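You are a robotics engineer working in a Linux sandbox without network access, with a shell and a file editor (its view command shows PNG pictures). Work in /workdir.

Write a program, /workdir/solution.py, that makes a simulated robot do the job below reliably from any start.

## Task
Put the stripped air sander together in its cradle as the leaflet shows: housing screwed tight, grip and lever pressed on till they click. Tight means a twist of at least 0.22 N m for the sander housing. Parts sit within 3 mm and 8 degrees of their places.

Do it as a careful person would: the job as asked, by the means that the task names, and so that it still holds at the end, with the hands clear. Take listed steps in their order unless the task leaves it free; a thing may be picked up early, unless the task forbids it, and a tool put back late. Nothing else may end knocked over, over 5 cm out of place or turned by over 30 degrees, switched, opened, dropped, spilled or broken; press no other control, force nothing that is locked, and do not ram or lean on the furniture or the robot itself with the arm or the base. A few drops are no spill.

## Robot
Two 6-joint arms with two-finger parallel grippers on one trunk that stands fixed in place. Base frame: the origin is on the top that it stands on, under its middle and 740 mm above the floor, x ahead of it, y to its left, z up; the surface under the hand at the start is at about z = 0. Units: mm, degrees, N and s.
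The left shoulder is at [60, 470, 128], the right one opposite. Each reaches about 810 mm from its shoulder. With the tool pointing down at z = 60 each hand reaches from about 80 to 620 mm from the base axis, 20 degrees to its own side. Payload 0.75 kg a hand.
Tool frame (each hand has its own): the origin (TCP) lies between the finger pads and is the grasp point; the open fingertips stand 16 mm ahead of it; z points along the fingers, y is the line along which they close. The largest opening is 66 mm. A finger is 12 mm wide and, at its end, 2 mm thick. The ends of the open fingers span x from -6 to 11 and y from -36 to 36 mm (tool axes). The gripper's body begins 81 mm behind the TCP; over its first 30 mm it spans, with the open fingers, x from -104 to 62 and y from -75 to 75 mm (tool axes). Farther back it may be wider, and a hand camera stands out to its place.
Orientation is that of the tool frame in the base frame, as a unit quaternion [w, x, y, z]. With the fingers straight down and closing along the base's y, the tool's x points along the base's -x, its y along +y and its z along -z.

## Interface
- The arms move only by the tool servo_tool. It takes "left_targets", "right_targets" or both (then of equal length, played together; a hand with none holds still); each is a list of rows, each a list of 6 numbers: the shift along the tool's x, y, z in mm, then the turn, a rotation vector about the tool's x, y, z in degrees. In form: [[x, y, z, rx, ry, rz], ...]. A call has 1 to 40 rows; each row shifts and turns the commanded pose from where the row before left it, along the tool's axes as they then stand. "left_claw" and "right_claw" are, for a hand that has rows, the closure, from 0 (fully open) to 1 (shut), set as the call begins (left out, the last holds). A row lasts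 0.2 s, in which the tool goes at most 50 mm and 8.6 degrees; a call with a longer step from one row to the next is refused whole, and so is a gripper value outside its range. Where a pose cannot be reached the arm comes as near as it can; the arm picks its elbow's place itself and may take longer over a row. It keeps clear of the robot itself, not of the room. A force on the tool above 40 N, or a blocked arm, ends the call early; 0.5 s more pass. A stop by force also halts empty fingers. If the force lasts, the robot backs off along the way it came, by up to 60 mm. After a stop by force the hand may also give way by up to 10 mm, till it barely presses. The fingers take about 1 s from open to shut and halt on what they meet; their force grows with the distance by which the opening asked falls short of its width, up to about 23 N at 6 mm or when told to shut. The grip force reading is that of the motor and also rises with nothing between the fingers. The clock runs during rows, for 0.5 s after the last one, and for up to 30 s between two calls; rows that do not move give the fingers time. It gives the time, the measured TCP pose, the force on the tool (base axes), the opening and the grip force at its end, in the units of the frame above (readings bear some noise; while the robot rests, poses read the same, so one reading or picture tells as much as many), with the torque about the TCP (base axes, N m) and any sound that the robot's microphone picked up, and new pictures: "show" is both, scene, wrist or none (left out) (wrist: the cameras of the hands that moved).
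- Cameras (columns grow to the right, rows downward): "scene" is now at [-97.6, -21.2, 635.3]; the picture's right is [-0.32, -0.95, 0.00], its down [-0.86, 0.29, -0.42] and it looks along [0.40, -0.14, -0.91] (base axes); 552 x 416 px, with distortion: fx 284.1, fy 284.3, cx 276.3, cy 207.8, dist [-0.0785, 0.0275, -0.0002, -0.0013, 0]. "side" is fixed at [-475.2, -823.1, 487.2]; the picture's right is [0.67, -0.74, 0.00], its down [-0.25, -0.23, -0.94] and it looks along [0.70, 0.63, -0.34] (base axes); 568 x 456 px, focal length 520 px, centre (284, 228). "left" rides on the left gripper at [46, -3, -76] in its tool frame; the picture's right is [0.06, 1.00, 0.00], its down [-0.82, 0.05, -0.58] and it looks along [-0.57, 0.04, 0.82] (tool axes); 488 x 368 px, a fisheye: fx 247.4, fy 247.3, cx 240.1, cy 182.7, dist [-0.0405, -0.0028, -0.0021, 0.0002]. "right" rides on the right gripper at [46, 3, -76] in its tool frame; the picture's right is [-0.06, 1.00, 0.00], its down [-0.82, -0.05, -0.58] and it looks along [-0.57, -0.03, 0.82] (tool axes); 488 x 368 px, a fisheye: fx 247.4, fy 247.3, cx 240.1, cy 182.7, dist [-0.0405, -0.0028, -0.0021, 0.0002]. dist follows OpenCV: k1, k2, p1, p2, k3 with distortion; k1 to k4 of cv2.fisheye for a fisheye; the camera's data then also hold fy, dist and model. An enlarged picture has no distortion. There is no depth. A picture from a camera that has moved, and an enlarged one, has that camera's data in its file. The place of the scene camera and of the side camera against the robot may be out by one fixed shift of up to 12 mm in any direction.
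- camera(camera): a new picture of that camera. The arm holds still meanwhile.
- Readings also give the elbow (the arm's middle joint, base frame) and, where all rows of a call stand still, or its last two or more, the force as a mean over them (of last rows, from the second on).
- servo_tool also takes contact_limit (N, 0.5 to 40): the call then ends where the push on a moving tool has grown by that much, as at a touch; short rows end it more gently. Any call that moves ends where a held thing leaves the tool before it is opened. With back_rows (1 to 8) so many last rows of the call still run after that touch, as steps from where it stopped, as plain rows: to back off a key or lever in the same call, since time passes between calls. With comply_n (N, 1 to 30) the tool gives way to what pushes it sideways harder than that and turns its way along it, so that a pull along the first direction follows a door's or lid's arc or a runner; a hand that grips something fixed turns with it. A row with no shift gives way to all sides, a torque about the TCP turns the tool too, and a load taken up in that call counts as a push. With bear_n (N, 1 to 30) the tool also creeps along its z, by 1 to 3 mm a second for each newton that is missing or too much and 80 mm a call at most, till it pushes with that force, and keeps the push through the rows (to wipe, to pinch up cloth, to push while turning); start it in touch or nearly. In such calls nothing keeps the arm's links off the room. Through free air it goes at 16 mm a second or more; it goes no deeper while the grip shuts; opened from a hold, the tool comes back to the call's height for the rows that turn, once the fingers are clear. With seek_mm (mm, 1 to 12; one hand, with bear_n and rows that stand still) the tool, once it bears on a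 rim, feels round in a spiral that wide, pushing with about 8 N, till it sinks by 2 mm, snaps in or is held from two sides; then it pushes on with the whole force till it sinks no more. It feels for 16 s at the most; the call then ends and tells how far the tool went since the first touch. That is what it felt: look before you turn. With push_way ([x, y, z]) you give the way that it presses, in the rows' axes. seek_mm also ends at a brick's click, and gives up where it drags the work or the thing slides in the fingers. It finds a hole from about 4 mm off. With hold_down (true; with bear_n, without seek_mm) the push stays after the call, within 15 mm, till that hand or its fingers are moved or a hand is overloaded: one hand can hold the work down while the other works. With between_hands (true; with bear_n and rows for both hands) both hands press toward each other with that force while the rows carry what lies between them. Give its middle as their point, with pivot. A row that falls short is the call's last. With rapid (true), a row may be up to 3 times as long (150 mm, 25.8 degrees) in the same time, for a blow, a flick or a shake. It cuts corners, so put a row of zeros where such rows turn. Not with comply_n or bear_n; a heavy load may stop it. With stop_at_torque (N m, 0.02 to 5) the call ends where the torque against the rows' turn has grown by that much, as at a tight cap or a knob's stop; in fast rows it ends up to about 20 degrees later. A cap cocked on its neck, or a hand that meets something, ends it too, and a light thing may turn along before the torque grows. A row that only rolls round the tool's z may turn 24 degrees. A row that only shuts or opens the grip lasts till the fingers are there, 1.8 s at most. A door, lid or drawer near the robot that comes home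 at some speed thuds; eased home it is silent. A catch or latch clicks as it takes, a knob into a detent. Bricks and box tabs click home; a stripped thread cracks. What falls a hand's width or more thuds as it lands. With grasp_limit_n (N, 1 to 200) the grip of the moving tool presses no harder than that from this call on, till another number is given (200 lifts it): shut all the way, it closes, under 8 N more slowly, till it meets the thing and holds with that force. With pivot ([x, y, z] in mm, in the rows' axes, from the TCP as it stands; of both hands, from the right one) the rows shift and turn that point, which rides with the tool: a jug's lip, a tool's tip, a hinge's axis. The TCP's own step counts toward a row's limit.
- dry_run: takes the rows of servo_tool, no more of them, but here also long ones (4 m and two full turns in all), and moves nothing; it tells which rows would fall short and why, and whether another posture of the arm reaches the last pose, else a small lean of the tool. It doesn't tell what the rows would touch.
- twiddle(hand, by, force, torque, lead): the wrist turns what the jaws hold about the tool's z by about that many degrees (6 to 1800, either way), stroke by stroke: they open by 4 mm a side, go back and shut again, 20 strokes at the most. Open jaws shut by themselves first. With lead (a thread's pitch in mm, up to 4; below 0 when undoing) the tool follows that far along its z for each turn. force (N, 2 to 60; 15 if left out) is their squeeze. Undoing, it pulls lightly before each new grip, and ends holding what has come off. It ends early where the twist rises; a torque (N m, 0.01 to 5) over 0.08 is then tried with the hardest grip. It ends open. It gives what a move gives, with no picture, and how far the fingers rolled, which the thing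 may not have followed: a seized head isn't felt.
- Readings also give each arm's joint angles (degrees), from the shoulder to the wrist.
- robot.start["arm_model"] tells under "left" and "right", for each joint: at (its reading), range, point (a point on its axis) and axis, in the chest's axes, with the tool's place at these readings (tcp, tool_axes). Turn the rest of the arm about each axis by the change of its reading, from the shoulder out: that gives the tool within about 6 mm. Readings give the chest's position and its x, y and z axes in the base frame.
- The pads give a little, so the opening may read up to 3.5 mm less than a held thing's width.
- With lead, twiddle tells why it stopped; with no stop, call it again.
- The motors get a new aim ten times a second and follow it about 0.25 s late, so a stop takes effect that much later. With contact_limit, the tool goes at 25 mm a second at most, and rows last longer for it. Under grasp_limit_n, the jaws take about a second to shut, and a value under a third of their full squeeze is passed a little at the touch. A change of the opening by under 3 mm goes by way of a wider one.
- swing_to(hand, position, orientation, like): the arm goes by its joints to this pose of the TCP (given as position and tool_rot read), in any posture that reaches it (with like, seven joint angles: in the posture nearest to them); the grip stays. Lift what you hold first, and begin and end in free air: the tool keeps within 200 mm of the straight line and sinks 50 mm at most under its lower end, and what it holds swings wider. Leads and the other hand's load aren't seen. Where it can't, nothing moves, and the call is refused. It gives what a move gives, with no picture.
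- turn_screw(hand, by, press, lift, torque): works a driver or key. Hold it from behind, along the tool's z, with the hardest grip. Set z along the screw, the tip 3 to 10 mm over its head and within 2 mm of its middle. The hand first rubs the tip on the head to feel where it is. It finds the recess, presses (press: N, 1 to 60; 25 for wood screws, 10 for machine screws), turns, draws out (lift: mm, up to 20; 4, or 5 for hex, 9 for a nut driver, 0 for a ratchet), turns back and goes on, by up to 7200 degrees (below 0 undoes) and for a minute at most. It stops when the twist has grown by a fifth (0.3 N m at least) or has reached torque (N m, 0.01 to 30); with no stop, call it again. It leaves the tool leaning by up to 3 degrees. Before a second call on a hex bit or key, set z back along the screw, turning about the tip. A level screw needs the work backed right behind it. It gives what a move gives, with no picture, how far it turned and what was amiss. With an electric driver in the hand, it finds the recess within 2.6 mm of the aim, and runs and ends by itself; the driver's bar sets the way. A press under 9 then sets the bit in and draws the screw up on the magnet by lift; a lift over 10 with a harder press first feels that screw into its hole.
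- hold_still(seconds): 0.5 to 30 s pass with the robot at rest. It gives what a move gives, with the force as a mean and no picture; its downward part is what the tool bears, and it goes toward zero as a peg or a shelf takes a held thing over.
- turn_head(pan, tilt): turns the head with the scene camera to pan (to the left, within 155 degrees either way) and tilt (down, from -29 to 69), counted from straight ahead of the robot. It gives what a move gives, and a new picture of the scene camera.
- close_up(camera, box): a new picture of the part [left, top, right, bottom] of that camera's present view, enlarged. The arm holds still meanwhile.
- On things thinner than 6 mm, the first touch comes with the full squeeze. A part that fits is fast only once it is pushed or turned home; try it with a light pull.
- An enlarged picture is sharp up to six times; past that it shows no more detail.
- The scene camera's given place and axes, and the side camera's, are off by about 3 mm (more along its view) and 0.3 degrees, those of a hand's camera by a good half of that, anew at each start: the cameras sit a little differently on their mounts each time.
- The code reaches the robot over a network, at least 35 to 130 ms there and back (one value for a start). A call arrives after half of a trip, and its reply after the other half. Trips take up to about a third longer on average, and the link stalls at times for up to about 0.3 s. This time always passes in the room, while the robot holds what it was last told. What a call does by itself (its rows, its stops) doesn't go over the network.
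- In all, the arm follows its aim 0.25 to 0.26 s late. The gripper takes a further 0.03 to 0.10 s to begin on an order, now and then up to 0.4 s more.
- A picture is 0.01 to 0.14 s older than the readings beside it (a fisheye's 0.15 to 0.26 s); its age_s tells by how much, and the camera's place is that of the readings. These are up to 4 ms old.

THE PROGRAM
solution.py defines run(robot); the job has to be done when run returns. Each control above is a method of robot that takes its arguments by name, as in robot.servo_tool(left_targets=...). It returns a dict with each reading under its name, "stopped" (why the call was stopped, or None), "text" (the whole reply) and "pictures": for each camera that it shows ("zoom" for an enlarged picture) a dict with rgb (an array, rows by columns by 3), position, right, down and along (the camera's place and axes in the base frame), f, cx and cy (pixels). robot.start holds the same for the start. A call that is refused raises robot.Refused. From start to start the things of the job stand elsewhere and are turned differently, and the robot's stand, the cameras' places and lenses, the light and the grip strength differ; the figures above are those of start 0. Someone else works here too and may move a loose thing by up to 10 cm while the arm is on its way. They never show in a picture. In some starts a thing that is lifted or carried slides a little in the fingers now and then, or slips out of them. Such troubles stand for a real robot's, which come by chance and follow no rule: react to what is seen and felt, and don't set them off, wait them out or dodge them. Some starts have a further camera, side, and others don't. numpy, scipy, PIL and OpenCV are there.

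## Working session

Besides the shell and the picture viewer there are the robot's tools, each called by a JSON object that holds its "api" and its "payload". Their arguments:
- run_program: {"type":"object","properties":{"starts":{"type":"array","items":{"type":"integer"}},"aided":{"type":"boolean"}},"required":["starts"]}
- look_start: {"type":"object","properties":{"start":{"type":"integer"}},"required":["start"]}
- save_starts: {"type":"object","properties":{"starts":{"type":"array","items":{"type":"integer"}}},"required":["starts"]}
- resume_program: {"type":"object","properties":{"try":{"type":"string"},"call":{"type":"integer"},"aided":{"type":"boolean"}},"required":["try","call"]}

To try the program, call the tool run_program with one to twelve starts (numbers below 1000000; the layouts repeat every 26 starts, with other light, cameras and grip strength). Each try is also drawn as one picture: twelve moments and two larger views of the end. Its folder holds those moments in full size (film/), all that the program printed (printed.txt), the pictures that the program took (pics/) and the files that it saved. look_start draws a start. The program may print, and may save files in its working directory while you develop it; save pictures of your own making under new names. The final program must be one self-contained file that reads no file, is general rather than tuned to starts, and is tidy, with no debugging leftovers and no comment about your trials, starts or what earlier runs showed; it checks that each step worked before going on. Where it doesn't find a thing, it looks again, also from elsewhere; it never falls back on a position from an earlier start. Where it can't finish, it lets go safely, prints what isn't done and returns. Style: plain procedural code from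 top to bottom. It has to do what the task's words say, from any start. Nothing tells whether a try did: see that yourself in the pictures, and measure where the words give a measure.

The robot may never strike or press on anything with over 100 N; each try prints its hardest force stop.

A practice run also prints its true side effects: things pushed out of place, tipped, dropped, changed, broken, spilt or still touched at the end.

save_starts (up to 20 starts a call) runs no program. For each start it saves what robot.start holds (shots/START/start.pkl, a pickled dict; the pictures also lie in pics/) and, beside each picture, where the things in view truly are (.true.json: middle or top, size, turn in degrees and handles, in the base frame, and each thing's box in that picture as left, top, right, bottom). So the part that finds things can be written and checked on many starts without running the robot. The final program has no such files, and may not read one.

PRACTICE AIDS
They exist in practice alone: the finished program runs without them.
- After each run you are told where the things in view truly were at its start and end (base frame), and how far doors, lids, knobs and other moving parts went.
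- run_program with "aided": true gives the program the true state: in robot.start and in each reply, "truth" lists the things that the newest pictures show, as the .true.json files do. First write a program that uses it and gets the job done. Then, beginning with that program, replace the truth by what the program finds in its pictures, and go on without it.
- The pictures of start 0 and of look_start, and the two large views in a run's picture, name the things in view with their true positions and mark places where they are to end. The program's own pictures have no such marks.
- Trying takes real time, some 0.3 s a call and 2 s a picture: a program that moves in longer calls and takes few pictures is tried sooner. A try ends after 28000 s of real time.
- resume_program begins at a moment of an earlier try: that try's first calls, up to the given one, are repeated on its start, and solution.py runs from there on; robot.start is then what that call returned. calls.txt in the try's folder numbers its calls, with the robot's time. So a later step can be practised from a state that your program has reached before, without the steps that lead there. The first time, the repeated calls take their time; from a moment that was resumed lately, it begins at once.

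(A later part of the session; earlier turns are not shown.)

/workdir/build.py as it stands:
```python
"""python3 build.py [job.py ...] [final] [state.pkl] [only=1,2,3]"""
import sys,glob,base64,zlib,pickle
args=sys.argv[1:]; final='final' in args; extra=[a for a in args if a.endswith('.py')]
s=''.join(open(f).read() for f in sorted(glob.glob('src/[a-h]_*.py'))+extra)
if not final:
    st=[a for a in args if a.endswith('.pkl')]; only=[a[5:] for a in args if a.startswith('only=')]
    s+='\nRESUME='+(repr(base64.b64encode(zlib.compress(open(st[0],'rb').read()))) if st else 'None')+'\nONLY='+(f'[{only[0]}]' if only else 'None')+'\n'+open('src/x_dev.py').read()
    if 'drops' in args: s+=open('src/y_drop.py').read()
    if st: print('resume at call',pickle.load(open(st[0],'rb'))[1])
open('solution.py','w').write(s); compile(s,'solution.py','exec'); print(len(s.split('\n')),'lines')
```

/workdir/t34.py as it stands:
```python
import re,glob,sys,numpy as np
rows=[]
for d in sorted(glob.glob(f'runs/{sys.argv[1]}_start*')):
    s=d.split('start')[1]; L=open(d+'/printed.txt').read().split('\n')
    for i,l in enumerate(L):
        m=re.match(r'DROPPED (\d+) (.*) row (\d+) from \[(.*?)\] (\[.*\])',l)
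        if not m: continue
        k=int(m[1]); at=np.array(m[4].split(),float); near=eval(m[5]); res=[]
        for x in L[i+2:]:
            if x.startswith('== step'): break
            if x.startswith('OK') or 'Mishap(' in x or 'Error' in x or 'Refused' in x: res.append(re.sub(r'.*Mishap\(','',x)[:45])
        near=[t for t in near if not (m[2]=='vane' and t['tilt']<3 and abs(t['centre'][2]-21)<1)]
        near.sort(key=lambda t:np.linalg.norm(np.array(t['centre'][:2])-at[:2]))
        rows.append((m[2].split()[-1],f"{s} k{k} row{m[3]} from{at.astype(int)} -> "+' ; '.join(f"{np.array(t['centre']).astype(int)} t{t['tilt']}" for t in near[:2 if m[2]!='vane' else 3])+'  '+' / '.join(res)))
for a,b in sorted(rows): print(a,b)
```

```bash
cd /workdir && cat src/e_look.py src/f_survey.py
```

```text
# ---------------------------------------------------------------- looking and calibrating

CALIBRATED = (1.5, 1.5, 1.5, 0.3, 0.3, 0.3)
RIGID = (0, 0, 0, 0, 0, 0)


def enlarge(robot, camera, lens, T, middle, radius):
    """A close-up of a ball in the camera's view."""
    height, width = lens['rgb'].shape[:2]
    pixels = project(lens, T, middle + apply(frame(T[:3, :3]), ring(radius, 0, n=12)))
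    centre = (pixels.min(0) + pixels.max(0)) / 2
    half = np.clip(np.ptp(pixels, axis=0).max() / 2, 35, height / 2 - 1)
    centre = np.clip(centre, half, np.array([width, height]) - half)
    box = np.r_[centre - half, centre + half].astype(int).tolist()
    return robot.close_up(camera=camera, box=box)['pictures']['zoom']


def look(arm, *details):
    """A shot from the hand camera, with a close-up for each (point, radius)."""
    robot, hand = arm['robot'], arm['hand']
    T = tool_pose(arm) @ arm['mount']
    views = [robot.camera(camera=hand)['pictures'][hand]]
    views += [enlarge(robot, hand, arm['lens'], T, np.asarray(point, float), radius) for point, radius in details]
    return {'views': views, 'T': T, 'slack': np.array(CALIBRATED)}


def hand_in(arm, shot):
    return {'kind': 'hand', 'model': hand_model(arm['gap']), 'T': shot['T'] @ inv(arm['mount']), 'slack': np.zeros(6)}


def believe(arm, shot):
    """Correct the arm's model so that it agrees with the camera pose that a fit has found."""
    arm['fix'] = between(model_pose(arm['hand'], arm['errors'], arm['q']), shot['T'] @ inv(arm['mount']))


def find_fingertips(arm):
    """The camera is not quite where it is said to be: measure it against the fingers."""
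    shot = dict(look(arm, (apply(tool_pose(arm), TIP), 42)), slack=np.zeros(6))
    fingers = dict(hand_in(arm, shot), slack=np.array([4, 4, 4, 0, 0, 0.0]))
    fit(shot, [fingers], (4, 3, 2, 1, 0.5, 0.4, 0.4))
    if fingers['match'] > 0.6:
        arm['mount'] = inv(fingers['T']) @ shot['T']
    return fingers['match'] > 0.6


def viewpoint(point, yaw, lean, distance):
    """A tool pose from which the hand camera has a clear view of a point that far ahead."""
    R = rz(yaw) @ ry(180 - lean)
    return frame(R, np.asarray(point, float) - R @ [8 - 0.17 * distance, 0, distance])


def sight_board(arm, kinds, T, spread):
    """Where the camera is against a board that should lie within spread of T; None if it isn't seen."""
    shot = look(arm, (T[:3, 3], 135))
    screens = [hand_in(arm, shot)]
    for _, guess in scan(shot['views'][0], shot['T'], kinds, T[:2, 3], spread, 3, yaw_of(T) + np.arange(-9, 10, 1.5))[:2]:
        trial = dict(shot, T=T @ inv(guess) @ shot['T'], slack=np.array([25, 25, 12, 4, 4, 4.0]))
        screens = [hand_in(arm, trial)]
        things = [body(kind, T) for kind in kinds]
        fit(trial, things, (10, 8, 6, 4, 3, 2, 1.2, 0.8, 0.8), screens)
        if things[0]['match'] > 0.7:
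            return inv(T) @ trial['T']
    return None


def calibrate(arm, boards, sightings):
    """Find the joints' errors and the boards' places that explain all sightings (name, q, camera on board)."""
    names = sorted({name for name, _, _ in sightings})
    expected = np.r_[1, 1.5, 1.5, 2, 2, 2, 0.5, 0.5, 0.5, 0.5, 0.8, 0.2, 0.2, 0.2, [8, 8, 1] * len(names)]

    def placed(x):
        return {name: moved(boards[name], [dx, dy, 0, 0, 0, da]) for name, (dx, dy, da) in zip(names, x[14:].reshape(-1, 3))}

    def misses(x):
        places = placed(x)
        steps = [between(model_pose(arm['hand'], x[:14], q) @ arm['mount'] @ inv(seen), places[name])
                 for name, q, seen in sightings]
        return np.r_[(np.array(steps) / [0.5, 0.5, 0.5, 0.2, 0.2, 0.15]).ravel(), x / expected]

    result = least_squares(misses, np.zeros(len(expected)), loss='soft_l1', f_scale=2, max_nfev=30)
    arm['errors'], arm['fix'] = result.x[:14], np.zeros(6)
    return placed(result.x)


# ---------------------------------------------------------------- finding the way about

PARKED = {'left': tool_at([300, 440, 260], -8), 'right': tool_at([300, -470, 290], 0)}
BOARDS = {'cradle': (['cradle', 'foot'], 360), 'tray': (['tray'], 180), 'holder': (['holder'], 180), 'rest': (['rest'], 180)}


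def find_boards(robot):
    """The boards' places from the head camera, which turns to look again for any that it misses."""
    boards = {}
    for pan, tilt in ((-10, 62), (-35, 60), (25, 60)):
        view = robot.turn_head(pan=pan, tilt=tilt)['pictures']['scene']
        eye = camera_pose(view)
        for name, (kinds, period) in BOARDS.items():
            for _, rough in [] if name in boards else scan(view, eye, kinds, (250, -80), 480, 4, np.arange(0, period, 4))[:2]:
                zoom = enlarge(robot, 'scene', view, eye, rough[:3, 3], 150)
                board = body(name, scan(zoom, eye, kinds, rough[:2, 3], 12, 3, np.arange(0, period, 2))[0][1], (8, 8, 0, 0, 0, 3))
                fit({'views': [view], 'T': eye, 'slack': np.zeros(6)}, [board], (6, 4, 4))
                if board['match'] > 0.55:
                    boards[name] = board['T']
                    break
        if len(boards) == len(BOARDS):
            return boards
    raise Mishap('cannot see the ' + ', '.join(name for name in BOARDS if name not in boards))


def lean_to_reach(hand, point):
    """How far the fingers must lean forward for the arm to work at a point, neither stretched nor cramped."""
    return float(np.interp(norm(point[:2] - shoulder(hand)[:2]), [115, 200, 525, 640], [-30, 0, 0, 30]))


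def survey(arm, boards, views):
    """Calibrate an arm on views (board, turn, distance) of the boards; gives their places as this arm has them."""
    hand, sightings, places = arm['hand'], [], dict(boards)
    have_fingertips = False
    for name, roll, distance in views:
        middle = places[name][:3, 3]
        lean = lean_to_reach(hand, middle) * 1.2
        move(arm, viewpoint(middle, bearing_from(hand, middle) + roll, lean, distance), pace=36)
        have_fingertips = have_fingertips or find_fingertips(arm)
        seen = sight_board(arm, BOARDS[name][0], places[name], 60)
        if seen is not None:
            sightings.append((name, arm['q'], seen))
            places.update(calibrate(arm, boards, sightings))
    if len(sightings) < 3 or not have_fingertips:
        raise Mishap(f'the {hand} hand camera cannot make out the boards')
    return places
```

```bash
cd /workdir && cat src/g_parts.py
```

```text
# ---------------------------------------------------------------- finding parts

def detail(thing):
    return apply(thing['T'], thing['model']['middle']), thing['model']['radius'] + 10


def loose(kind, T, sideways, up, tilt, twist):
    return body(kind, T, (sideways, sideways, up, tilt, tilt, twist * bool(MODELS[kind]['period'])))


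def surroundings(arm, shot):
    return [hand_in(arm, shot), *(body(name, T) for name, T in arm['places'].items())]


def rust_at(shot, T, points):
    """How much of the vanes' colour a shot shows at points of a thing at T."""
    view = shot['views'][-1]
    return sample(view, project(view, shot['T'], apply(T, points)[None]), 1)[0, :, 3]


def vane_rust(shot, T):
    """Bright light can bleach a vane's top, so its sides count as well."""
    return np.percentile(rust_at(shot, T, list(itertools.product(range(-4, 5), (-1.2, 0, 1.2), range(9, 22, 3)))), 80)


def is_there(shot, part, least):
    """Whether a fitted part is truly there: a vane tells by its colour, the two plates differ by the pocket."""
    if part['kind'] == 'vane':
        return part['match'] > least and vane_rust(shot, part['T']) > 12
    if 'plate' in part['kind'] and part['match'] > least:
        plate = body('upper plate', part['T'])
        fit(shot, [plate], (1.0,))
        return (plate['matches'][1] > 0.45) == (part['kind'] == 'upper plate')
    return part['match'] > least


def confirm(arm, shot, kind, guess):
    """The pose of a part of this kind that a shot shows near a guess, or None."""
    part = loose(kind, guess, 3, 0.3, 0, 6)
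    fit(shot, [part], (3, 2, 1.5, 1, 0.7), surroundings(arm, shot))
    return part['T'] if is_there(shot, part, 0.6) else None


def candidates(view, eye, kind, middle, levels):
    """Scores and poses of what looks like a part of this kind, on any of these levels near middle."""
    yaws = np.arange(0, MODELS[kind]['period'] or 1, 6)
    return [found for z in levels for found in scan(view, eye, [kind], middle, 135, 1.5, yaws, z)[:3] if found[0] > 0.3]


def look_down(arm, point):
    hand = arm['hand']
    view = viewpoint(point, bearing_from(hand, point), lean_to_reach(hand, point), 185)
    move(arm, raised(tool_pose(arm), 10), view, pace=40, opening=66)
    if arm['adrift']:
        swing(arm, view)
    return dict(look(arm, (point, 135)), slack=np.zeros(6))


def park(arm):
    if norm(tool_pose(arm)[:3, 3] - PARKED[arm['hand']][:3, 3]) > 40:
        move(arm, raised(tool_pose(arm), max(10, 200 - height(arm))), PARKED[arm['hand']], pace=40)
        swing(arm, PARKED[arm['hand']])


def likely_places(arm, kind, levels):
    """Look over the whole table with the head camera; gives places that may hold the part, best first."""
    robot, found = arm['robot'], []
    park(arm)
    view = robot.turn_head(pan=-10, tilt=62)['pictures']['scene']
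    eye = camera_pose(view)
    for x, y in itertools.product((110, 350), (-500, -260, -20, 220)):
        zoom = enlarge(robot, 'scene', view, eye, np.array([x, y, 20.0]), 165)
        found += candidates(zoom, eye, kind, (x, y), levels)
    places = []
    for _, T in sorted(found, key=lambda pair: -pair[0]):
        if all(norm(T[:3, 3] - place) > 70 for place in places):
            places.append(T[:3, 3])
    return places[:4]


def find(arm, kind, levels, hints=()):
    """The pose of a part that stands on one of these levels; looks first at the hints, then everywhere."""
    for places in hints, None:
        for place in likely_places(arm, kind, levels) if places is None else places:
            shot = look_down(arm, np.r_[place[:2], levels[0] + 10])
            for z in levels:
                for _, guess in candidates(shot['views'][-1], shot['T'], kind, place, [z]):
                    if (T := confirm(arm, shot, kind, guess)) is not None:
                        return T
    raise Mishap(f'cannot find the {kind}')


def find_holder(arm):
    """Look at the vane holder and note where it is now; gives the shot."""
    places = arm['places']
    shot = look_down(arm, places['holder'][:3, 3])
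    for _, guess in scan(shot['views'][0], shot['T'], ['holder'], places['holder'][:2, 3], 130, 3, np.arange(0, 180, 3))[:2]:
        holder = loose('holder', guess, 5, 0, 0, 3)
        fit(shot, [holder], (5, 3, 2, 1, 0.8), [hand_in(arm, shot)])
        if holder['match'] > 0.7:
            places['holder'] = holder['T']
            return shot
    raise Mishap('cannot find the vane holder')


def find_vane(arm):
    """Of the vanes in the holder, the one that is farthest from the shoulder."""
    shot = find_holder(arm)
    stands = [arm['places']['holder'] @ flat(x, 0, 10) for x in range(-64, 65, 32)]
    least = max(12, *(vane_rust(shot, T) / 2 for T in stands))
    for stand in sorted(stands, key=lambda T: -norm(T[:3, 3] - shoulder(arm['hand']))):
        if vane_rust(shot, stand) > least:
            return stand
    raise Mishap('cannot find a vane')


def measure(arm, kind, T):
    """Where a part that should be near T truly is."""
    part = loose(kind, T, 4, 0.5, 5, 4) if kind == 'vane' else loose(kind, T, 4, 2, 0, 5)
    shot = dict(look(arm, detail(part)), slack=np.zeros(6))
    fit(shot, [part], (4, 3, 2, 1, 0.6, 0.4, 0.4), surroundings(arm, shot))
    if not is_there(shot, part, 0.5):
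        raise Mishap(f'the {kind} is no longer where it was')
    return part['T']


def facing(kind, T, yaw):
    """Of the poses in which a part looks the same as in T, the one turned nearest to yaw."""
    period = MODELS[kind]['period']
    return T @ flat(yaw=yaw - yaw_of(T) - (wrap(yaw - yaw_of(T), period) if period else 0))


def upright(T, z):
    """T set upright about the point of its axis at height z."""
    return flat(*apply(T, [0, 0, z]) - z * UP, yaw_of(T))


# ---------------------------------------------------------------- handling parts
# A grasp is the tool's pose in the frame of a part.  arm['load'] is the kind of part in the fingers and
# arm['held'] its pose in the tool frame.  built holds the kind and the pose on the cradle of each part of the work.

SNAP_FITS = ('grip', 'lever')
SLIPS = ((0, 0), (4, 0), (8, 0), (-4, 0), (0, 9), (0, -9), (4, 9), (4, -9))


def holding(arm):
    width = MODELS[arm['load']]['width'] if arm['load'] else np.inf
    return max(width - 4.5, 0.8) < arm['gap'] < width + 1.5


def take_hold(arm, kind, T, grasp):
    """Come down on a part that stands at T and shut the fingers on it."""
    tips = T @ grasp @ FINGERTIPS
    if settle(arm, raised(tips, T[2, 3] + MODELS[kind]['height'] + 10 - tips[2, 3]), within=1.0):
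        lower(arm, tips[2, 3])
    if height(arm) > tips[2, 3] + 3:
        raise Mishap(f'cannot get the fingers round the {kind}')
    ease(arm)
    set_fingers(arm, 0)
    arm['load'], arm['held'] = kind, inv(tool_pose(arm)) @ T
    if not holding(arm):
        raise Mishap(f'the fingers have missed the {kind}')


def reach_for(arm, kind, T, grasp):
    """Go to a thing that was seen at T, measure it from close by and take hold of it; gives its pose."""
    shape, level = MODELS[kind], apply(grasp, TIP)[2]
    over = raised(upright(T, level) @ grasp, shape['height'] - level + 15)
    move(arm, raised(over, 30), over, pace=40, opening=shape['width'] + 12)
    T = upright(measure(arm, kind, T), level)
    take_hold(arm, kind, T, grasp)
    return T


def drag(arm, kind, T, grasp, step):
    reach_for(arm, kind, T, grasp)
    move(arm, moved(tool_pose(arm), np.r_[step, 0, 0, 0]), pace=4)
    let_go(arm, 80)


def pick(arm, kind, T, grasp):
    T = reach_for(arm, kind, T, grasp)
    if T[2, 3] < 30:
        arm['home'] = T
    move(arm, raised(tool_pose(arm), 55), pace=10)
    if not holding(arm):
        raise Mishap(f'the {kind} has slipped out of the fingers')


def best_fit(shot, parts, screens):
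    """Fit guesses at a part, the likeliest first, till one is good; gives the best."""
    best = None
    for part in parts:
        fit(shot, [part], (3, 2, 1, 0.6, 0.4, 0.4), screens)
        if best is None or part['match'] > best['match'] + 0.03:
            best = part
        if best['match'] > part['model']['good']:
            break
    return best


def sight_work(arm, built, guide, part):
    """Take a shot of the work and of a part at it; correct the arm's model, the foot's pose and the guide's.

    Gives the shot and what may hide the part in it.
    """
    cradle = body('cradle', arm['places']['cradle'])
    work = {name: body(kind, cradle['T'] @ T) for name, (kind, T) in built.items()}
    for name in {'foot', guide}:
        work[name]['slack'] = np.array([1, 1, 0, 0, 0, 0.7] if name == 'foot' else [1, 1, 1, 0, 0, 4.0])
    marks = [cradle, *(thing for thing in work.values() if thing['slack'].any())]
    shot = look(arm, (cradle['T'][:3, 3] + 30 * UP, 110), detail(part))
    fit(shot, marks, (4, 3, 2, 1, 0.6, 0.5), [hand_in(arm, shot), part, *(t for t in work.values() if not t['slack'].any())])
    if cradle['match'] < 0.5:
        raise Mishap('cannot make out the cradle')
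    believe(arm, shot)
    shot['slack'] = np.zeros(6)
    if guide == 'rotor' and work[guide]['match'] < 0.75:
        turned = (dict(work[guide], T=work[guide]['T'] @ flat(yaw=yaw)) for yaw in (0, 12, -12, 24, -24, 36))
        work[guide] = best_fit(shot, turned, [hand_in(arm, shot), part, work['foot']])
    for name in {'foot', guide}:
        if work[name]['match'] > 0.5:
            built[name] = (built[name][0], inv(cradle['T']) @ work[name]['T'])
    return shot, [hand_in(arm, shot), *work.values()]


def placed(arm, built, name):
    return arm['places']['cradle'] @ built[name][1]


def check_held(arm, built, guide):
    """Measure where the tool is against the work, and how the part sits in the fingers."""
    kind = arm['load']
    if not holding(arm):
        raise Mishap('the part has slipped out of the fingers')
    shot, screens = sight_work(arm, built, guide, body(kind, tool_pose(arm) @ arm['held']))
    tips = tool_pose(arm) @ FINGERTIPS
    guesses = (raised(tips @ frame(ry(tilt), -TIP @ ry(tilt).T) @ arm['held'], -drop)
               for drop, tilt in SLIPS if kind != 'vane' or not tilt)
    part = best_fit(shot, (loose(kind, T, 2, 1.5, 3, 3) for T in guesses), [dict(screens[0], model=hand_model(arm['gap'] + 2.6))])
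    if part['match'] < 0.65 * part['model']['good']:
        raise Mishap(f'cannot make out the {kind} in the fingers')
    arm['held'] = inv(tool_pose(arm)) @ part['T']


def resting_poses(shot, kind, T):
    """Guesses at a part that should be at T, but may stand proud or be turned."""
    yaws = np.arange(0, MODELS[kind]['period'], 2)
    for z in (0, 4, 9, 15, 22, 30, 38):
        yield raised(T, z)
        if len(yaws):
            for _, turned in scan(shot['views'][-1], shot['T'], [kind], T[:2, 3], 1, 1, yaws, T[2, 3] + z)[:1]:
                yield facing(kind, turned, yaw_of(T))


def inspect(arm, kind, built, guide, seat, grasp):
    """Where a part that should be at seat, on the guide, truly is; None if it isn't on the work."""
    T = placed(arm, built, guide) @ seat
    view = raised(T @ grasp, max(118, T[2, 3] + MODELS[kind]['height'] + 22) - apply(T @ grasp, TIP)[2])
    if norm(between(tool_pose(arm), view)) > 12:
        move(arm, raised(tool_pose(arm), max(0, apply(view, TIP)[2] - height(arm))), raised(view, 10), view)
    shot, screens = sight_work(arm, built, guide, body(kind, T))
    T = placed(arm, built, guide) @ seat
    part = best_fit(shot, (loose(kind, guess, 1, 3, 2, 5) for guess in resting_poses(shot, kind, T)), screens)
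    return part['T'] if is_there(shot, part, 0.55) and part['T'][2, 3] > T[2, 3] - 4 else None


def feed(arm, z):
    """Lower the held part to about height z, wiggling it where it catches."""
    for push, radius in ((4, 3), (7, 5), (10, 0)):
        if lower(arm, z, arm['held'], push, 3.5) or height(arm, arm['held']) < z + 2.5 or arm['snapped']:
            return True
        if not radius or not holding(arm):
            return False
        wiggle(arm, radius)


def press_home(arm):
    """Press the held part on till it is heard to snap in."""
    for _ in range(7):
        if arm['snapped'] or strain(arm) > 11 or slide(arm, -2 * UP, pace=1.5)['stopped']:
            break
    return arm['snapped']


def insert(arm, built, guide, seat, entry, end):
    """Bring the held part over its seat on the guide, and down from height entry, where it meets the work, to end."""
    def hovering(clear):
        T = placed(arm, built, guide) @ seat
        return raised(T, entry + clear - T[2, 3])

    kind, high = arm['load'], hovering(15) @ inv(arm['held'])
    move(arm, raised(tool_pose(arm), max(0, high[2, 3] - 10 - tool_pose(arm)[2, 3])), raised(high, 15), high)
    for _ in range(4):
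        check_held(arm, built, guide)
        if settle(arm, hovering(4), arm['held']) and feed(arm, end) and (kind not in SNAP_FITS or press_home(arm)):
            return
        ease(arm)
        move(arm, raised(tool_pose(arm), 18 + entry - height(arm, arm['held'])), pace=10)
    raise Mishap(f'the {kind} does not go in')


def let_go(arm, z):
    """Open the fingers a little and draw them straight up to height z."""
    width = max(arm['gap'], MODELS[arm['load']]['width'] if arm['load'] else 0)
    ease(arm)
    set_fingers(arm, width + np.clip(width, 5, 8))
    arm['load'] = None
    move(arm, raised(tool_pose(arm), max(z - height(arm), 2)), pace=10)


def free_hand(arm):
    """After a mishap: put a part that is still held back where it came from, and withdraw the arm."""
    if holding(arm) and arm['home'] is not None:
        over = raised(arm['home'], 30) @ inv(arm['held'])
        move(arm, raised(tool_pose(arm), 20), raised(over, 80), over)
        settle(arm, raised(arm['home'], 10), arm['held'])
        feed(arm, arm['home'][2, 3])
    let_go(arm, 150)
    park(arm)


def sits_right(kind, T, goal):
    return T is not None and kind not in SNAP_FITS and (abs(between(goal, T)) < (2, 2, 1.6, 3, 3, 7)).all()


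def install(arm, built, name, kind, guide, seat, grasp, entry, end, levels, hints=(), yaw=None):
    """One try at fetching a part and putting it at seat, on the guide; an earlier try may have left it on the work.

    The hand takes it facing yaw, or else straight ahead, as nearly as the part allows.
    """
    T = inspect(arm, kind, built, guide, seat, grasp) if arm['brought'] == name else None
    if not sits_right(kind, T, placed(arm, built, guide) @ seat):
        if T is None:
            T = find(arm, kind, levels, hints)
            T = facing(kind, T, (bearing_from(arm['hand'], T[:3, 3]) if yaw is None else yaw) - wrap(yaw_of(grasp) + 180))
        pick(arm, kind, T, grasp)
        arm['brought'], arm['snapped'] = name, False
        insert(arm, built, guide, seat, entry, end)
        let_go(arm, max(118, end + MODELS[kind]['height'] + 20))
        if kind in SNAP_FITS:
            T = placed(arm, built, guide) @ seat
        elif not sits_right(kind, T := inspect(arm, kind, built, guide, seat, grasp), placed(arm, built, guide) @ seat):
            raise Mishap(f'the {kind} does not sit right')
    built[name], arm['home'], arm['snapped'] = (kind, inv(arm['places']['cradle']) @ T), None, False


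def clear_of(floor, grasp):
    """The least height of a part at which the fingers that hold it stay clear of a floor."""
    return floor + 1.5 - apply(grasp, TIP)[2] + 5 * abs(grasp[2, 0])
```

```bash
cd /workdir && cat src/h_job.py; cat src/x_dev.py; cat src/y_drop.py
```

```text
# ---------------------------------------------------------------- the job
# Heights are those over the table.  The bench holds both arms and what has been built.

def take_turn(bench, hand):
    """Park the other arm; gives the arm that is to work."""
    park(bench['left' if hand == 'right' else 'right'])
    bench['working'] = hand
    return bench[hand]


def get_bearings(bench, name):
    for hand in SIDE:
        swing(bench[hand], PARKED[hand])
    boards = find_boards(bench['robot'])
    arm = take_turn(bench, 'right')
    arm['places'] = survey(arm, boards, [('rest', 0, 190), ('holder', 0, 170), ('cradle', 100, 170),
                                         ('cradle', 0, 200), ('cradle', -100, 170)])
    arm = take_turn(bench, 'left')
    arm['places'] = survey(arm, boards, [('tray', -60, 170), ('cradle', 0, 200), ('cradle', 20, 150), ('tray', 0, 210)])


def stack_part(bench, name, kind, seat, entry, depth, floor):
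    """Take a motor part from the tray, depth below its top, and put it at its seat on the foot."""
    arm, built = take_turn(bench, 'left'), bench['built']
    T = placed(arm, built, 'foot') @ seat
    tip = T[:3, 3] + (MODELS[kind]['height'] - depth) * UP
    grasp = inv(T) @ tool_at(tip, bearing_from('left', tip), lean_to_reach('left', tip))
    install(arm, built, name, kind, 'foot', seat, grasp, entry, max(T[2, 3] + 0.5, clear_of(floor, grasp)),
            (18, 12, 0), [arm['places'][board][:3, 3] for board in ('tray', 'cradle')])


def prepare_vanes(bench, name):
    """If the holder is too near the shoulder, slide it out a little."""
    arm = take_turn(bench, 'right')
    find_holder(arm)
    T = facing('holder', arm['places']['holder'], bearing_from('right', arm['places']['holder'][:3, 3]))
    travel = min(150 - norm((apply(T, [-64, 0, 0]) - shoulder('right'))[:2]), 34)
    on_cradle = inv(arm['places']['cradle']) @ T
    while travel > 0 and (abs(apply(on_cradle, corners(0, 80 + travel, -20, 20, 0))[:, :2]) < (99, 84)).all(1).any():
        travel -= 2
    if travel > 10:
        drag(arm, 'holder', T, tool_at([0, 0, 7], 0, lean_to_reach('right', T[:3, 3])), travel * T[:3, 0])


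def read_rotor(bench):
    """Look down on the rotor and note its empty slots; True instead if a vane has been left on top of the motor."""
    arm, built = bench['right'], bench['built']
    top = apply(placed(arm, built, 'rotor'), [0, 0, 22])
    move(arm, raised(tool_pose(arm), 10), viewpoint(top, bearing_from('right', top), 0, 60), opening=40)
    shot, _ = sight_work(arm, built, 'rotor', body('cylinder', placed(arm, built, 'cylinder')))
    slots = {angle: placed(arm, built, 'rotor') @ flat(yaw=angle) for angle in SLOTS}
    lands = np.vstack([ring(r, 22, n=90)[5:14] for r in (11, 13, 15)] + [ring(23.7, 22, n=90)[:18]])
    if sum((rust_at(shot, T, lands) > 15).sum() for T in slots.values()) > 3:
        return True
    middle = np.linspace([11, 0, 21], [15, 0, 21], 9)
    bench['empty'] = [angle for angle, T in slots.items() if np.median(rust_at(shot, T, middle)) < 7]
    return False


def fit_vane(bench, name, remaining):
    """The slot that points back at the arm comes first: its vane is held with the fingers leaning the other way."""
    arm, built = take_turn(bench, 'right'), bench['built']
    stray = arm['brought'] == name and read_rotor(bench)
    if len(bench['empty']) <= remaining:
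        return
    rotor = placed(arm, built, 'rotor')
    away, angle = max((abs(wrap(yaw_of(rotor) + a - bearing_from('right', rotor[:3, 3]))), a) for a in bench['empty'])
    way, lean = (1, -15) if away < 146 else (-1, 10)
    seat = flat(yaw=angle) @ flat(12.1 if np.cos(np.radians(angle)) > 0.5 else 12.5, yaw=90 * (1 - way))
    grasp = tool_at([2 * way, 0, 15.5], 0, lean)
    T = inspect(arm, 'vane', built, 'rotor', seat, grasp) if stray else None
    if T is None:
        T = find_vane(arm)
        T = facing('vane', T, bearing_from('right', T[:3, 3]))
    pick(arm, 'vane', T, grasp)
    arm['brought'] = name
    insert(arm, built, 'rotor', seat, 79, clear_of(79.5, grasp))
    let_go(arm, 110)
    if read_rotor(bench) or len(bench['empty']) > remaining:
        raise Mishap('the vane is not in its slot')


def housing_grasp(yaw):
    """A grasp with the wrist's axis on the housing's."""
    return tool_at(rz(yaw) @ [-TIP[0], 0, 48], yaw)


def set_housing(bench, name):
    """The thread takes three whole turns, so the housing is set on facing the way that it is to end."""
    arm = take_turn(bench, 'right')
    install(arm, bench['built'], name, 'housing', 'foot', flat(z=44, yaw=-2), housing_grasp(180), 93, 43, (0,))


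def sight_housing(arm, built, T, yaw):
    """Measure the housing, which should be near T, with the hand facing yaw; notes its pose and gives it."""
    work = {'foot': built['foot']}
    T = inspect(arm, 'housing', work, 'foot', inv(placed(arm, work, 'foot')) @ T, housing_grasp(yaw - yaw_of(T)))
    if T is None:
        raise Mishap('cannot make out the housing')
    built.update(work, housing=('housing', inv(arm['places']['cradle']) @ T))
    return T


def tighten_housing(bench, name):
    """Turn the housing, stroke by stroke, till the twist has built up; the wrist's own friction is taken off."""
    arm, built = take_turn(bench, 'right'), bench['built']
    ahead, idle = bearing_from('right', placed(arm, built, 'foot')[:3, 3]), [0.11]
    for _ in range(8):
        T = sight_housing(arm, built, placed(arm, built, 'housing'), ahead + 130)
        take_hold(arm, 'housing', upright(T, 48), housing_grasp(ahead + 130 - yaw_of(T)))
        reply, twists = roll(arm, 135 - arm['q'][5], 8, stop_at_torque=0.15), [0, 0]
        if not reply['stopped']:
            idle.append(reply['right_moment'][2])
        while reply['stopped'] and len(twists) < 13 and min(twists[-2:]) < TWIST + 0.08:
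            twists.append(roll(arm, 2.7, 1)['right_moment'][2] - np.median(idle))
        built['housing'] = ('housing', inv(arm['places']['cradle']) @ tool_pose(arm) @ arm['held'])
        let_go(arm, T[2, 3] + 86)
        if max(map(min, zip(twists, twists[1:]))) >= TWIST:
            if sight_housing(arm, built, placed(arm, built, 'foot') @ flat(z=40), ahead)[2, 3] > 41.3:
                raise Mishap('the housing binds before it is down')
            return
    raise Mishap('the housing does not get tight')


def find_lever(arm):
    """The lever's pose, and the way that a hand has to face beside it."""
    T = find(arm, 'lever', (13,), [arm['places']['rest'][:3, 3]])
    return T, wrap(yaw_of(T) + 90, 180)


def fit_grip(bench, name):
    """The fingers keep clear of the lever beside the grip, and the hand of the leaflet behind it."""
    arm, built = take_turn(bench, 'right'), bench['built']
    housing, (lever, across) = placed(arm, built, 'housing'), find_lever(arm)
    seat = flat(z=58, yaw=bearing_from('right', housing[:3, 3]) - yaw_of(housing))
    install(arm, built, name, 'grip', 'housing', seat, tool_at([1.7, 0, 8], 0), housing[2, 3] + 64, housing[2, 3] + 59.5,
            (14, 12, 0), [lever[:3, 3], housing[:3, 3]], across + np.copysign(30, across))


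def prepare_lever(bench, name):
    """If the lever is too near the shoulder, slide its rest out a little by the collar that bore the grip."""
    arm = take_turn(bench, 'right')
    lever, across = find_lever(arm)
    out = (apply(lever, [36, 0, 0]) - shoulder('right')) * [1, 1, 0]
    if norm(out) < 176:
        collar = facing('collar', find(arm, 'collar', (11.2,), [lever[:3, 3]]), across)
        drag(arm, 'collar', collar, tool_at([0, 0, 2], 0), out / norm(out) * min(188 - norm(out), 36))


def fit_lever(bench, name):
    arm, built = take_turn(bench, 'right'), bench['built']
    housing = placed(arm, built, 'housing')
    install(arm, built, name, 'lever', 'housing', flat(20.7, 0, 38.3), tool_at([36, 0, 12], 180), housing[2, 3] + 45,
            housing[2, 3] + 39.5, (13,), [arm['places']['rest'][:3, 3], housing[:3, 3]])


TWIST = 0.28        # N m; a margin over what the task calls tight
STEPS = [
    ('survey', get_bearings),
    ('lower bearing', stack_part, 'bearing', flat(z=44), 94, 3.5, 46.3),
    ('lower plate', stack_part, 'lower plate', flat(z=48), 94, 9, 48),
    ('cylinder', stack_part, 'cylinder', flat(z=57), 86, 14, 57),
    ('rotor', stack_part, 'rotor', flat(-0.7, 0, 57), 94, 6, 79),
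    ('vane holder', prepare_vanes),
    *((f'vane {number + 1}', fit_vane, 4 - number) for number in range(5)),
    ('upper plate', stack_part, 'upper plate', flat(z=79), 94, 8, 79),
    ('upper bearing', stack_part, 'bearing', flat(z=84), 94, 3.5, 86.5),
    ('housing', set_housing),
    ('tightening the housing', tighten_housing),
    ('grip', fit_grip),
    ('lever rest', prepare_lever),
    ('lever', fit_lever),
]


def try_step(bench, name, step, *details):
    for _ in range(6):
        try:
            step(bench, name, *details)
            return True
        except (Mishap, bench['robot'].Refused) as mishap:
            print(f'{name}: {mishap}')
            free_hand(bench[bench['working']])
    return False


def run(robot):
    bench = {'robot': robot, 'left': new_arm(robot, 'left'), 'right': new_arm(robot, 'right'), 'working': 'right',
             'built': {'foot': ('foot', np.eye(4))}, 'empty': SLOTS}
    for number, step in enumerate(STEPS):
        if not try_step(bench, *step):
            print('Not done: ' + ', '.join(name for name, *_ in STEPS[number:]))
            break
    else:
        print('The sander is assembled.')
    for hand in SIDE:
        park(bench[hand])
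import pickle, time, base64, zlib
from PIL import Image
np.set_printoptions(precision=2,suppress=True,linewidth=200)
DEV=dict(n=0,calls=0,log=[],t=0,tag='')
_fit=fit
def slim(shot): return dict(shot,views=[{k:v for k,v in w.items() if isinstance(k,str)} for w in shot['views']])
def bare(t): return {k:v for k,v in t.items() if k!='model'}
def fit(shot,things,reaches,screens=()):
    before=dict(shot=slim(shot),things=[bare(t) for t in things],reaches=reaches,screens=[bare(t) for t in screens],tag=DEV['tag'],gap=DEV.get('gap'),call=DEV['calls'])
    _fit(shot,things,reaches,screens)
    DEV['n']+=1; name=f"f{DEV['n']:03d}_{things[-1]['kind'].replace(' ','')}"
    before['after']=dict(T=shot['T'],things=[bare(t) for t in things]); pickle.dump(before,open(name+'.pkl','wb'))
    print(f"   [{name} c{DEV['calls']}]",between(before['shot']['T'],shot['T']) if shot['slack'].any() else '',*[f"{t['kind']} m{t['match']:.2f}/{t['seen']} {between(b['T'],t['T']) if t['slack'].any() else ''}" for t,b in zip(things,before['things'])])
_hand_model=hand_model
def hand_model(gap): DEV['gap']=gap; return _hand_model(gap)
_settle=settle
def settle(arm,goal,point=FINGERTIPS,*a,**k):
    c=DEV['calls']; DEV['watch']=(arm,goal,point,[]); ok=_settle(arm,goal,point,*a,**k); W=DEV.pop('watch')[3]
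    print(f"   settle c{DEV['calls']} {ok}",*[w[:3].round(1) for w in W],W[-1][3:].round(1)); DEV['goal']=goal; return ok
_note=note
def note(arm,reply):
    r=_note(arm,reply)
    if 'watch' in DEV: a,g,p,W=DEV['watch']; W.append(between(g,tool_pose(a)@p))
    return r
_lower=lower
def lower(arm,z,point=FINGERTIPS,*a,**k):
    g=DEV.get('goal',tool_pose(arm)@point); g=raised(g,z-g[2,3]); DEV['watch']=(arm,g,point,[]); ok=_lower(arm,z,point,*a,**k); W=DEV.pop('watch')[3]
    print(f"   lower to {z:.1f} c{DEV['calls']} {ok}",*[w[:3].round(1) for w in W],W[-1][3:].round(1) if W else '','F',DEV['last'].get(arm['hand']+'_force')); return ok
class Spy:
    def __init__(s,r): s.r=r; s.start=r.start; s.Refused=r.Refused
    def __getattr__(s,name):
        def call(**kw):
            DEV['calls']+=1; r=getattr(s.r,name)(**kw); DEV['t']=r.get('time_s',DEV['t'])
            if 'time_s' in r and 'left_force' in r: DEV['last']=r
            if 'truth' in r: DEV['truth']=r['truth']
            extra=[l for l in r['text'].split('\n') if not l.startswith(('time_s','left_','right_','chest','head pan','taken','left joints allow','right joints allow'))]
            if extra and name not in('camera','close_up'): print(f"   <{name} c{DEV['calls']}>",*extra,sep=' | ')
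            return r
        return call
def snap(name,camera,point,radius):
    r=DEV['robot']; v=r.camera(camera=camera)['pictures'][camera]
    Image.fromarray(enlarge(r,camera,v,camera_pose(v),np.array(point,float),radius)['rgb']).save(name+'.png')
def keep(bench,k,tag=''):
    def strip(a): return {x:(dict(y,rgb=y['rgb']*0) if x=='lens' else y) for x,y in a.items() if x!='robot'}
    pickle.dump((k,DEV['calls'],{x:(strip(y) if x in SIDE else y) for x,y in bench.items() if x!='robot'}),open(f'state_{k}{tag}.pkl','wb')); print(f"== step {k}{tag} at call {DEV['calls']} t {DEV['t']}")
def logged(name,show):
    f=globals()[name]
    def g(*a,**k):
        r=f(*a,**k); print(f"   {name} c{DEV['calls']}",show(r,*a)); return r
    globals()[name]=g
logged('take_hold',lambda r,arm,*a:arm['gap'])
logged('check_held',lambda r,arm,*a:(arm['held'][:3,3],arm['held'][2,:3],arm['gap']))
logged('inspect',lambda r,arm,kind,built,guide,seat,grasp:(kind,None if r is None else between(placed(arm,built,guide)@seat,r),None if r is None else between(placed(arm,built,'foot'),r)[[2,5]]))
logged('roll',lambda r,arm,*a:(round(arm['q'][5],1),r['right_moment'][2]))
logged('read_rotor',lambda r,bench:(r,bench['empty'],round(yaw_of(bench['built']['rotor'][1]),1)))
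logged('wiggle',lambda r,arm,*a:a)
logged('press_home',lambda r,arm:(r,round(height(arm,arm['held']),1),DEV['last']['right_force']))
_try=try_step
if RESUME is not None:
    def new_arm(robot,hand): return {'robot':robot}
NAMES=[s[0] for s in STEPS]; DEV['sum']=[]
def try_step(bench,name,step,*details):
    k=NAMES.index(name)
    if RESUME is not None and 'resumed' not in DEV:
        DEV['resumed'],DEV['calls'],old=pickle.loads(zlib.decompress(base64.b64decode(RESUME))); DEV['last']=bench['robot'].start
        for x,y in old.items():
            if x in SIDE: bench[x].update(y)
            else: bench[x]=y
    if k<DEV.get('resumed',0) or (k and ONLY is not None and k not in ONLY): return True
    keep(bench,k); DEV['bench'],DEV['k']=bench,k
    def spy(*a):
        try: return step(*a)
        except Exception as e: DEV['sum'].append(f"{name} c{DEV['calls']}: {e}"); raise
    return _try(bench,name,spy,*details)
_run=run
def run(robot):
    t0=time.time(); DEV['robot']=Spy(robot)
    try: _run(DEV['robot'])
    except Exception as e:
        import traceback; tb=traceback.extract_tb(e.__traceback__); DEV['sum'].append(f"FAILED {e!r} {[(f.name,f.lineno) for f in tb[2:]]}")
    print(' '*2600); print('real',round(time.time()-t0),'|',' | '.join(DEV['sum'])[:900])
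import random
_send0,_take0,_try1,_feed0,_free0=send,take_hold,try_step,feed,free_hand
def plan(robot):
    seed=int(sum(abs(v) for v in robot.start['pictures']['scene']['position'])*1000); R=random.Random(seed); DEV['R']=R
    a,b=R.random()<.5,R.random()<.5
    DEV['drops']={15,17}|({1,2} if b else {3,4})|({6,7,8,9,10} if a else {11,12})|({13} if R.random()<.5 else set())
    DEV['skip']={14}|({11,12} if a else {5,6,7,8,9,10}); print('plan',DEV['drops'])
def take_hold(arm,kind,*a):
    _take0(arm,kind,*a)
    if DEV['k'] in DEV['drops'] and kind not in('holder','collar'): DEV['drops'].discard(DEV['k']); DEV['fuse']=DEV['R'].randint(4,42); DEV['rows']=0
def drop(arm,rest):
    kind=arm['load']; at=(tool_pose(arm)@arm['held'])[:3,3]; n=DEV.pop('fuse'); arm['load']=None
    _send0(arm,(list(rest)+[arm['told'] if not len(rest) else rest[-1]]*3)[:3],min(arm['gap']+7,66))
    DEV['dropped']=(kind,at,DEV['rows']); raise Mishap(f"DROP {kind}")
def send(arm,commands,opening=None,**o):
    if 'fuse' in DEV and arm['load']:
        n=DEV['fuse']-DEV['rows']
        if n<len(commands):
            if n>0: _send0(arm,commands[:n]); DEV['rows']+=n
            drop(arm,commands[max(n,0):])
        DEV['rows']+=len(commands)
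    return _send0(arm,commands,opening,**o)
def feed(arm,z):
    if 'fuse' in DEV: drop(arm,[])
    return _feed0(arm,z)
NAME={'bearing':'bearing','lower plate':'plate','upper plate':'plate'}
def free_hand(arm):
    _free0(arm)
    if 'dropped' in DEV:
        kind,at,n=DEV.pop('dropped'); r=DEV['robot']; k=DEV['k']
        v=r.camera(camera='scene')['pictures']['scene']; z=enlarge(r,'scene',v,camera_pose(v),np.r_[at[:2],30],110); Image.fromarray(z['rgb']).save(f'drop_{k}.png')
        near=[t for t in DEV.get('truth',[]) if NAME.get(kind,kind) in t['name'] and 'rest' not in t['name'] and 'holder' not in t['name']]
        print('DROPPED',k,kind,'row',n,'from',at.round(),[{x:y for x,y in t.items() if x not in('box','handles','name')} for t in near]); keep(DEV['bench'],k,'d')
def try_step(bench,name,step,*details):
    k=NAMES.index(name)
    if k==0: plan(bench['robot'])
    if k in DEV['skip']: return True
    DEV['bench'],DEV['k']=bench,k; keep(bench,k)
    for attempt in range(1 if 6<=k<=10 else 3):
        try: step(bench,name,*details); print('OK',name,attempt); DEV['sum'].append(f'{k}ok{attempt}'); break
        except Exception as e:
            print(f'{name}: {e!r}'); DEV.pop('fuse',None)
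            try: free_hand(bench[bench['working']])
            except Exception as e: print('free',repr(e))
    else: DEV['sum'].append(f'{k}FAIL'); bench[bench['working']].update(brought=None,home=None)
    return True
```

```bash
cd /workdir && cp -r src src_ctx7 && python3 t34.py 037 | cut -c1-220; python3 build.py final
```

```text
bearing 52 k1 row37 from[ 216 -100  100] -> [ 220 -100   48] t0 ; [185  88  22] t0  OK lower bearing 1
bearing 52 k12 row15 from[187  46 105] -> [193  40  13] t49 ; [ 220 -100   48] t0  'cannot find the bearing') / 'cannot find the bearing')
bearing 53 k12 row8 from[258 152  70] -> [259 157  22] t0 ; [269 -99  48] t0  'the bearing does not sit right') / 'cannot find the bearing')
bearing 54 k1 row16 from[252  38 105] -> [251  28   4] t0 ; [258 180  22] t0  OK lower bearing 1
bearing 55 k12 row18 from[259  21 113] -> [232  59  14] t90 ; [269 -49  48] t0  'cannot find the bearing') / 'cannot find the bearing')
bearing 56 k12 row24 from[265 -54 116] -> [270 -50  83] t0 ; [270 -50  48] t0  'cannot find the bearing') / 'cannot find the bearing')
bearing 58 k1 row13 from[254 148 100] -> [257 148  20] t18 ; [259 244  22] t0  OK lower bearing 1
bearing 60 k12 row20 from[194 -27 114] -> [144 -45  16] t180 ; [219 -99  48] t0  OK upper bearing 1
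bearing 61 k1 row25 from[250 -17 120] -> [187  68   4] t0 ; [198 137  22] t0  OK lower bearing 1
bearing 62 k1 row5 from[188 158  49] -> [185 159  22] t0 ; [209 235  22] t0  OK lower bearing 1
cylinder 53 k3 row25 from[ 264 -103   99] -> [ 269 -100   59] t0  'cannot find the cylinder') / 'cannot find the cylinder')
cylinder 55 k3 row17 from[299  73 102] -> [299  67  24] t18  'cannot find the cylinder') / 'cannot find the cylinder')
cylinder 56 k3 row23 from[269 -26 111] -> [287  90  21] t26  'cannot find the cylinder') / 'cannot find the cylinder')
cylinder 57 k3 row29 from[213 -96  97] -> [223 -90  68] t0  'cannot find the cylinder') / 'cannot find the cylinder')
cylinder 59 k3 row37 from[268 -45  99] -> [269 -39  68] t0  'cannot find the cylinder') / 'cannot find the cylinder')
cylinder 60 k3 row30 from[228 -84  95] -> [218 -92  68] t0  'cannot find the cylinder') / 'cannot find the cylinder')
cylinder 63 k3 row29 from[269 -93  97] -> [272 -90  68] t0  'cannot find the cylinder') / 'cannot find the cylinder')
grip 54 k15 row34 from[ 256 -104  128] -> [ 265 -102  118] t12  'the grip is no longer where it was') / 'cannot find the grip')
grip 55 k15 row25 from[ 276 -140  132] -> [ 217 -200    9] t178  'the grip does not go in') / 'the grip is no longer where it was')
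grip 62 k15 row39 from[272 -48 118] -> [270 -51 114] t0  OK grip 1
housing 52 k13 row14 from[ 319 -266   99] -> [ 329 -309   31] t21  'cannot find the housing') / 'cannot find the housing')
housing 53 k13 row21 from[ 289 -156  115] -> [ 440 -244   30] t156  'cannot find the housing') / 'cannot find the housing')
housing 55 k13 row16 from[ 309 -196  105] -> [ 311 -205   32] t0  OK housing 1
housing 56 k13 row25 from[250 -52 116] -> [268 -88  70] t22  'cannot find the housing') / 'cannot find the housing')
housing 57 k13 row31 from[215 -95  99] -> [ 204 -281   35] t109  'cannot find the housing') / 'cannot find the housing')
housing 58 k13 row18 from[ 284 -122  112] -> [ 380 -329   24] t90  'cannot find the housing') / 'cannot find the housing')
housing 60 k13 row32 from[ 212 -109  108] -> [  87 -162   35] t177  'cannot find the housing') / 'cannot find the housing')
housing 61 k13 row26 from[261 -52 111] -> [265 -86  81] t20  'cannot find the housing') / 'cannot find the housing')
housing 63 k13 row30 from[ 265 -100   99] -> [ 340 -341   24] t90  'cannot find the housing') / 'cannot find the housing')
lever 54 k17 row9 from[ 327 -462   68] -> [ 335 -460   36] t0  OK lever 1
lever 55 k17 row37 from[267 -74 109] -> [271 -54 101] t19  'the lever is no longer where it was') / 'cannot find the lever')
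lever 62 k17 row14 from[ 315 -408   95] -> [ 314 -420   36] t1  OK lever 1
plate 52 k11 row18 from[274 136 104] -> [280 135  23] t0 ; [ 220 -100   53] t180  OK upper plate 1
plate 52 k2 row38 from[216 -99 103] -> [ 220 -101   83] t164 ; [303 222  23] t0  'cannot find the lower plate') / 'cannot find the lower plate')
plate 53 k11 row23 from[278 -12 115] -> [281  34  14] t156 ; [247 115  17] t180  'cannot find the upper plate') / 'cannot find the upper plate')
plate 54 k2 row13 from[271 246  98] -> [269 244  23] t180 ; [352 243  23] t0  OK lower plate 1
plate 55 k11 row24 from[285  30 117] -> [285  25  37] t0 ; [269 -49  53] t180  'cannot find the upper plate') / 'cannot find the upper plate')
plate 56 k11 row23 from[281  40 117] -> [283  44  35] t21 ; [270 -49  53] t180  'cannot find the upper plate') / 'cannot find the upper plate')
plate 58 k2 row12 from[256 325  82] -> [257 326  23] t180 ; [341 322  23] t0  OK lower plate 1
plate 60 k11 row5 from[177 278  44] -> [172 275  23] t0 ; [219 -99  53] t180  OK upper plate 1
plate 61 k2 row33 from[261 -50 110] -> [412 -31   5] t180 ; [242 311  23] t0  'cannot get the fingers round the lower plate / 'cannot get the fingers round the lower plate
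plate 62 k2 row32 from[273 -50 108] -> [269 -50  83] t163 ; [310 286  23] t0  'cannot find the lower plate') / 'cannot find the lower plate')
rotor 53 k4 row39 from[ 266 -103  101] -> [ 270 -100   63] t0 ; [  89 -231   21] t0  'cannot find the rotor') / 'cannot find the rotor')
rotor 55 k4 row39 from[270 -46  97] -> [270 -50  68] t0 ; [150 -73  21] t0  OK rotor 1
rotor 56 k4 row38 from[264 -52 103] -> [270 -50  68] t0 ; [ 178 -194   21] t0  OK rotor 1
rotor 57 k4 row16 from[260   8 106] -> [264  45  17] t26 ; [ 271 -219   21] t0  'cannot find the rotor') / 'cannot find the rotor')
rotor 59 k4 row32 from[268 -51  97] -> [269 -50  90] t0 ; [ 113 -122   21] t0  'the rotor does not go in') / 'the rotor does not go in')
rotor 60 k4 row9 from[213 122  71] -> [211 120  29] t0 ; [ 107 -172   21] t0  'the rotor does not go in') / 'the rotor does not go in')
rotor 63 k4 row16 from[306  -8 108] -> [ 174 -250   21] t0 ; [ 155 -276   21] t0  'cannot find the rotor') / 'cannot find the rotor')
vane 58 k6 row8 from[ 108 -162   61] -> [ 112 -177   19] t90  
vane 58 k7 row34 from[249 -65  95] -> [264 -60  80] t91 ; [ 112 -178   19] t90  
vane 58 k8 row11 from[ 106 -228   64] -> [ 114 -189   22] t108 ; [ 111 -177   19] t90 ; [264 -60  80] t91  
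vane 62 k6 row27 from[264 -57  88] -> [262 -58  68] t0  
vane 62 k7 row21 from[255 -60 101] -> [253 -62  90] t0 ; [262 -58  68] t0  
vane 62 k8 row5 from[ 168 -193   42] -> [ 172 -188   19] t90 ; [253 -62  90] t0 ; [262 -58  68] t0  
1365 lines
```

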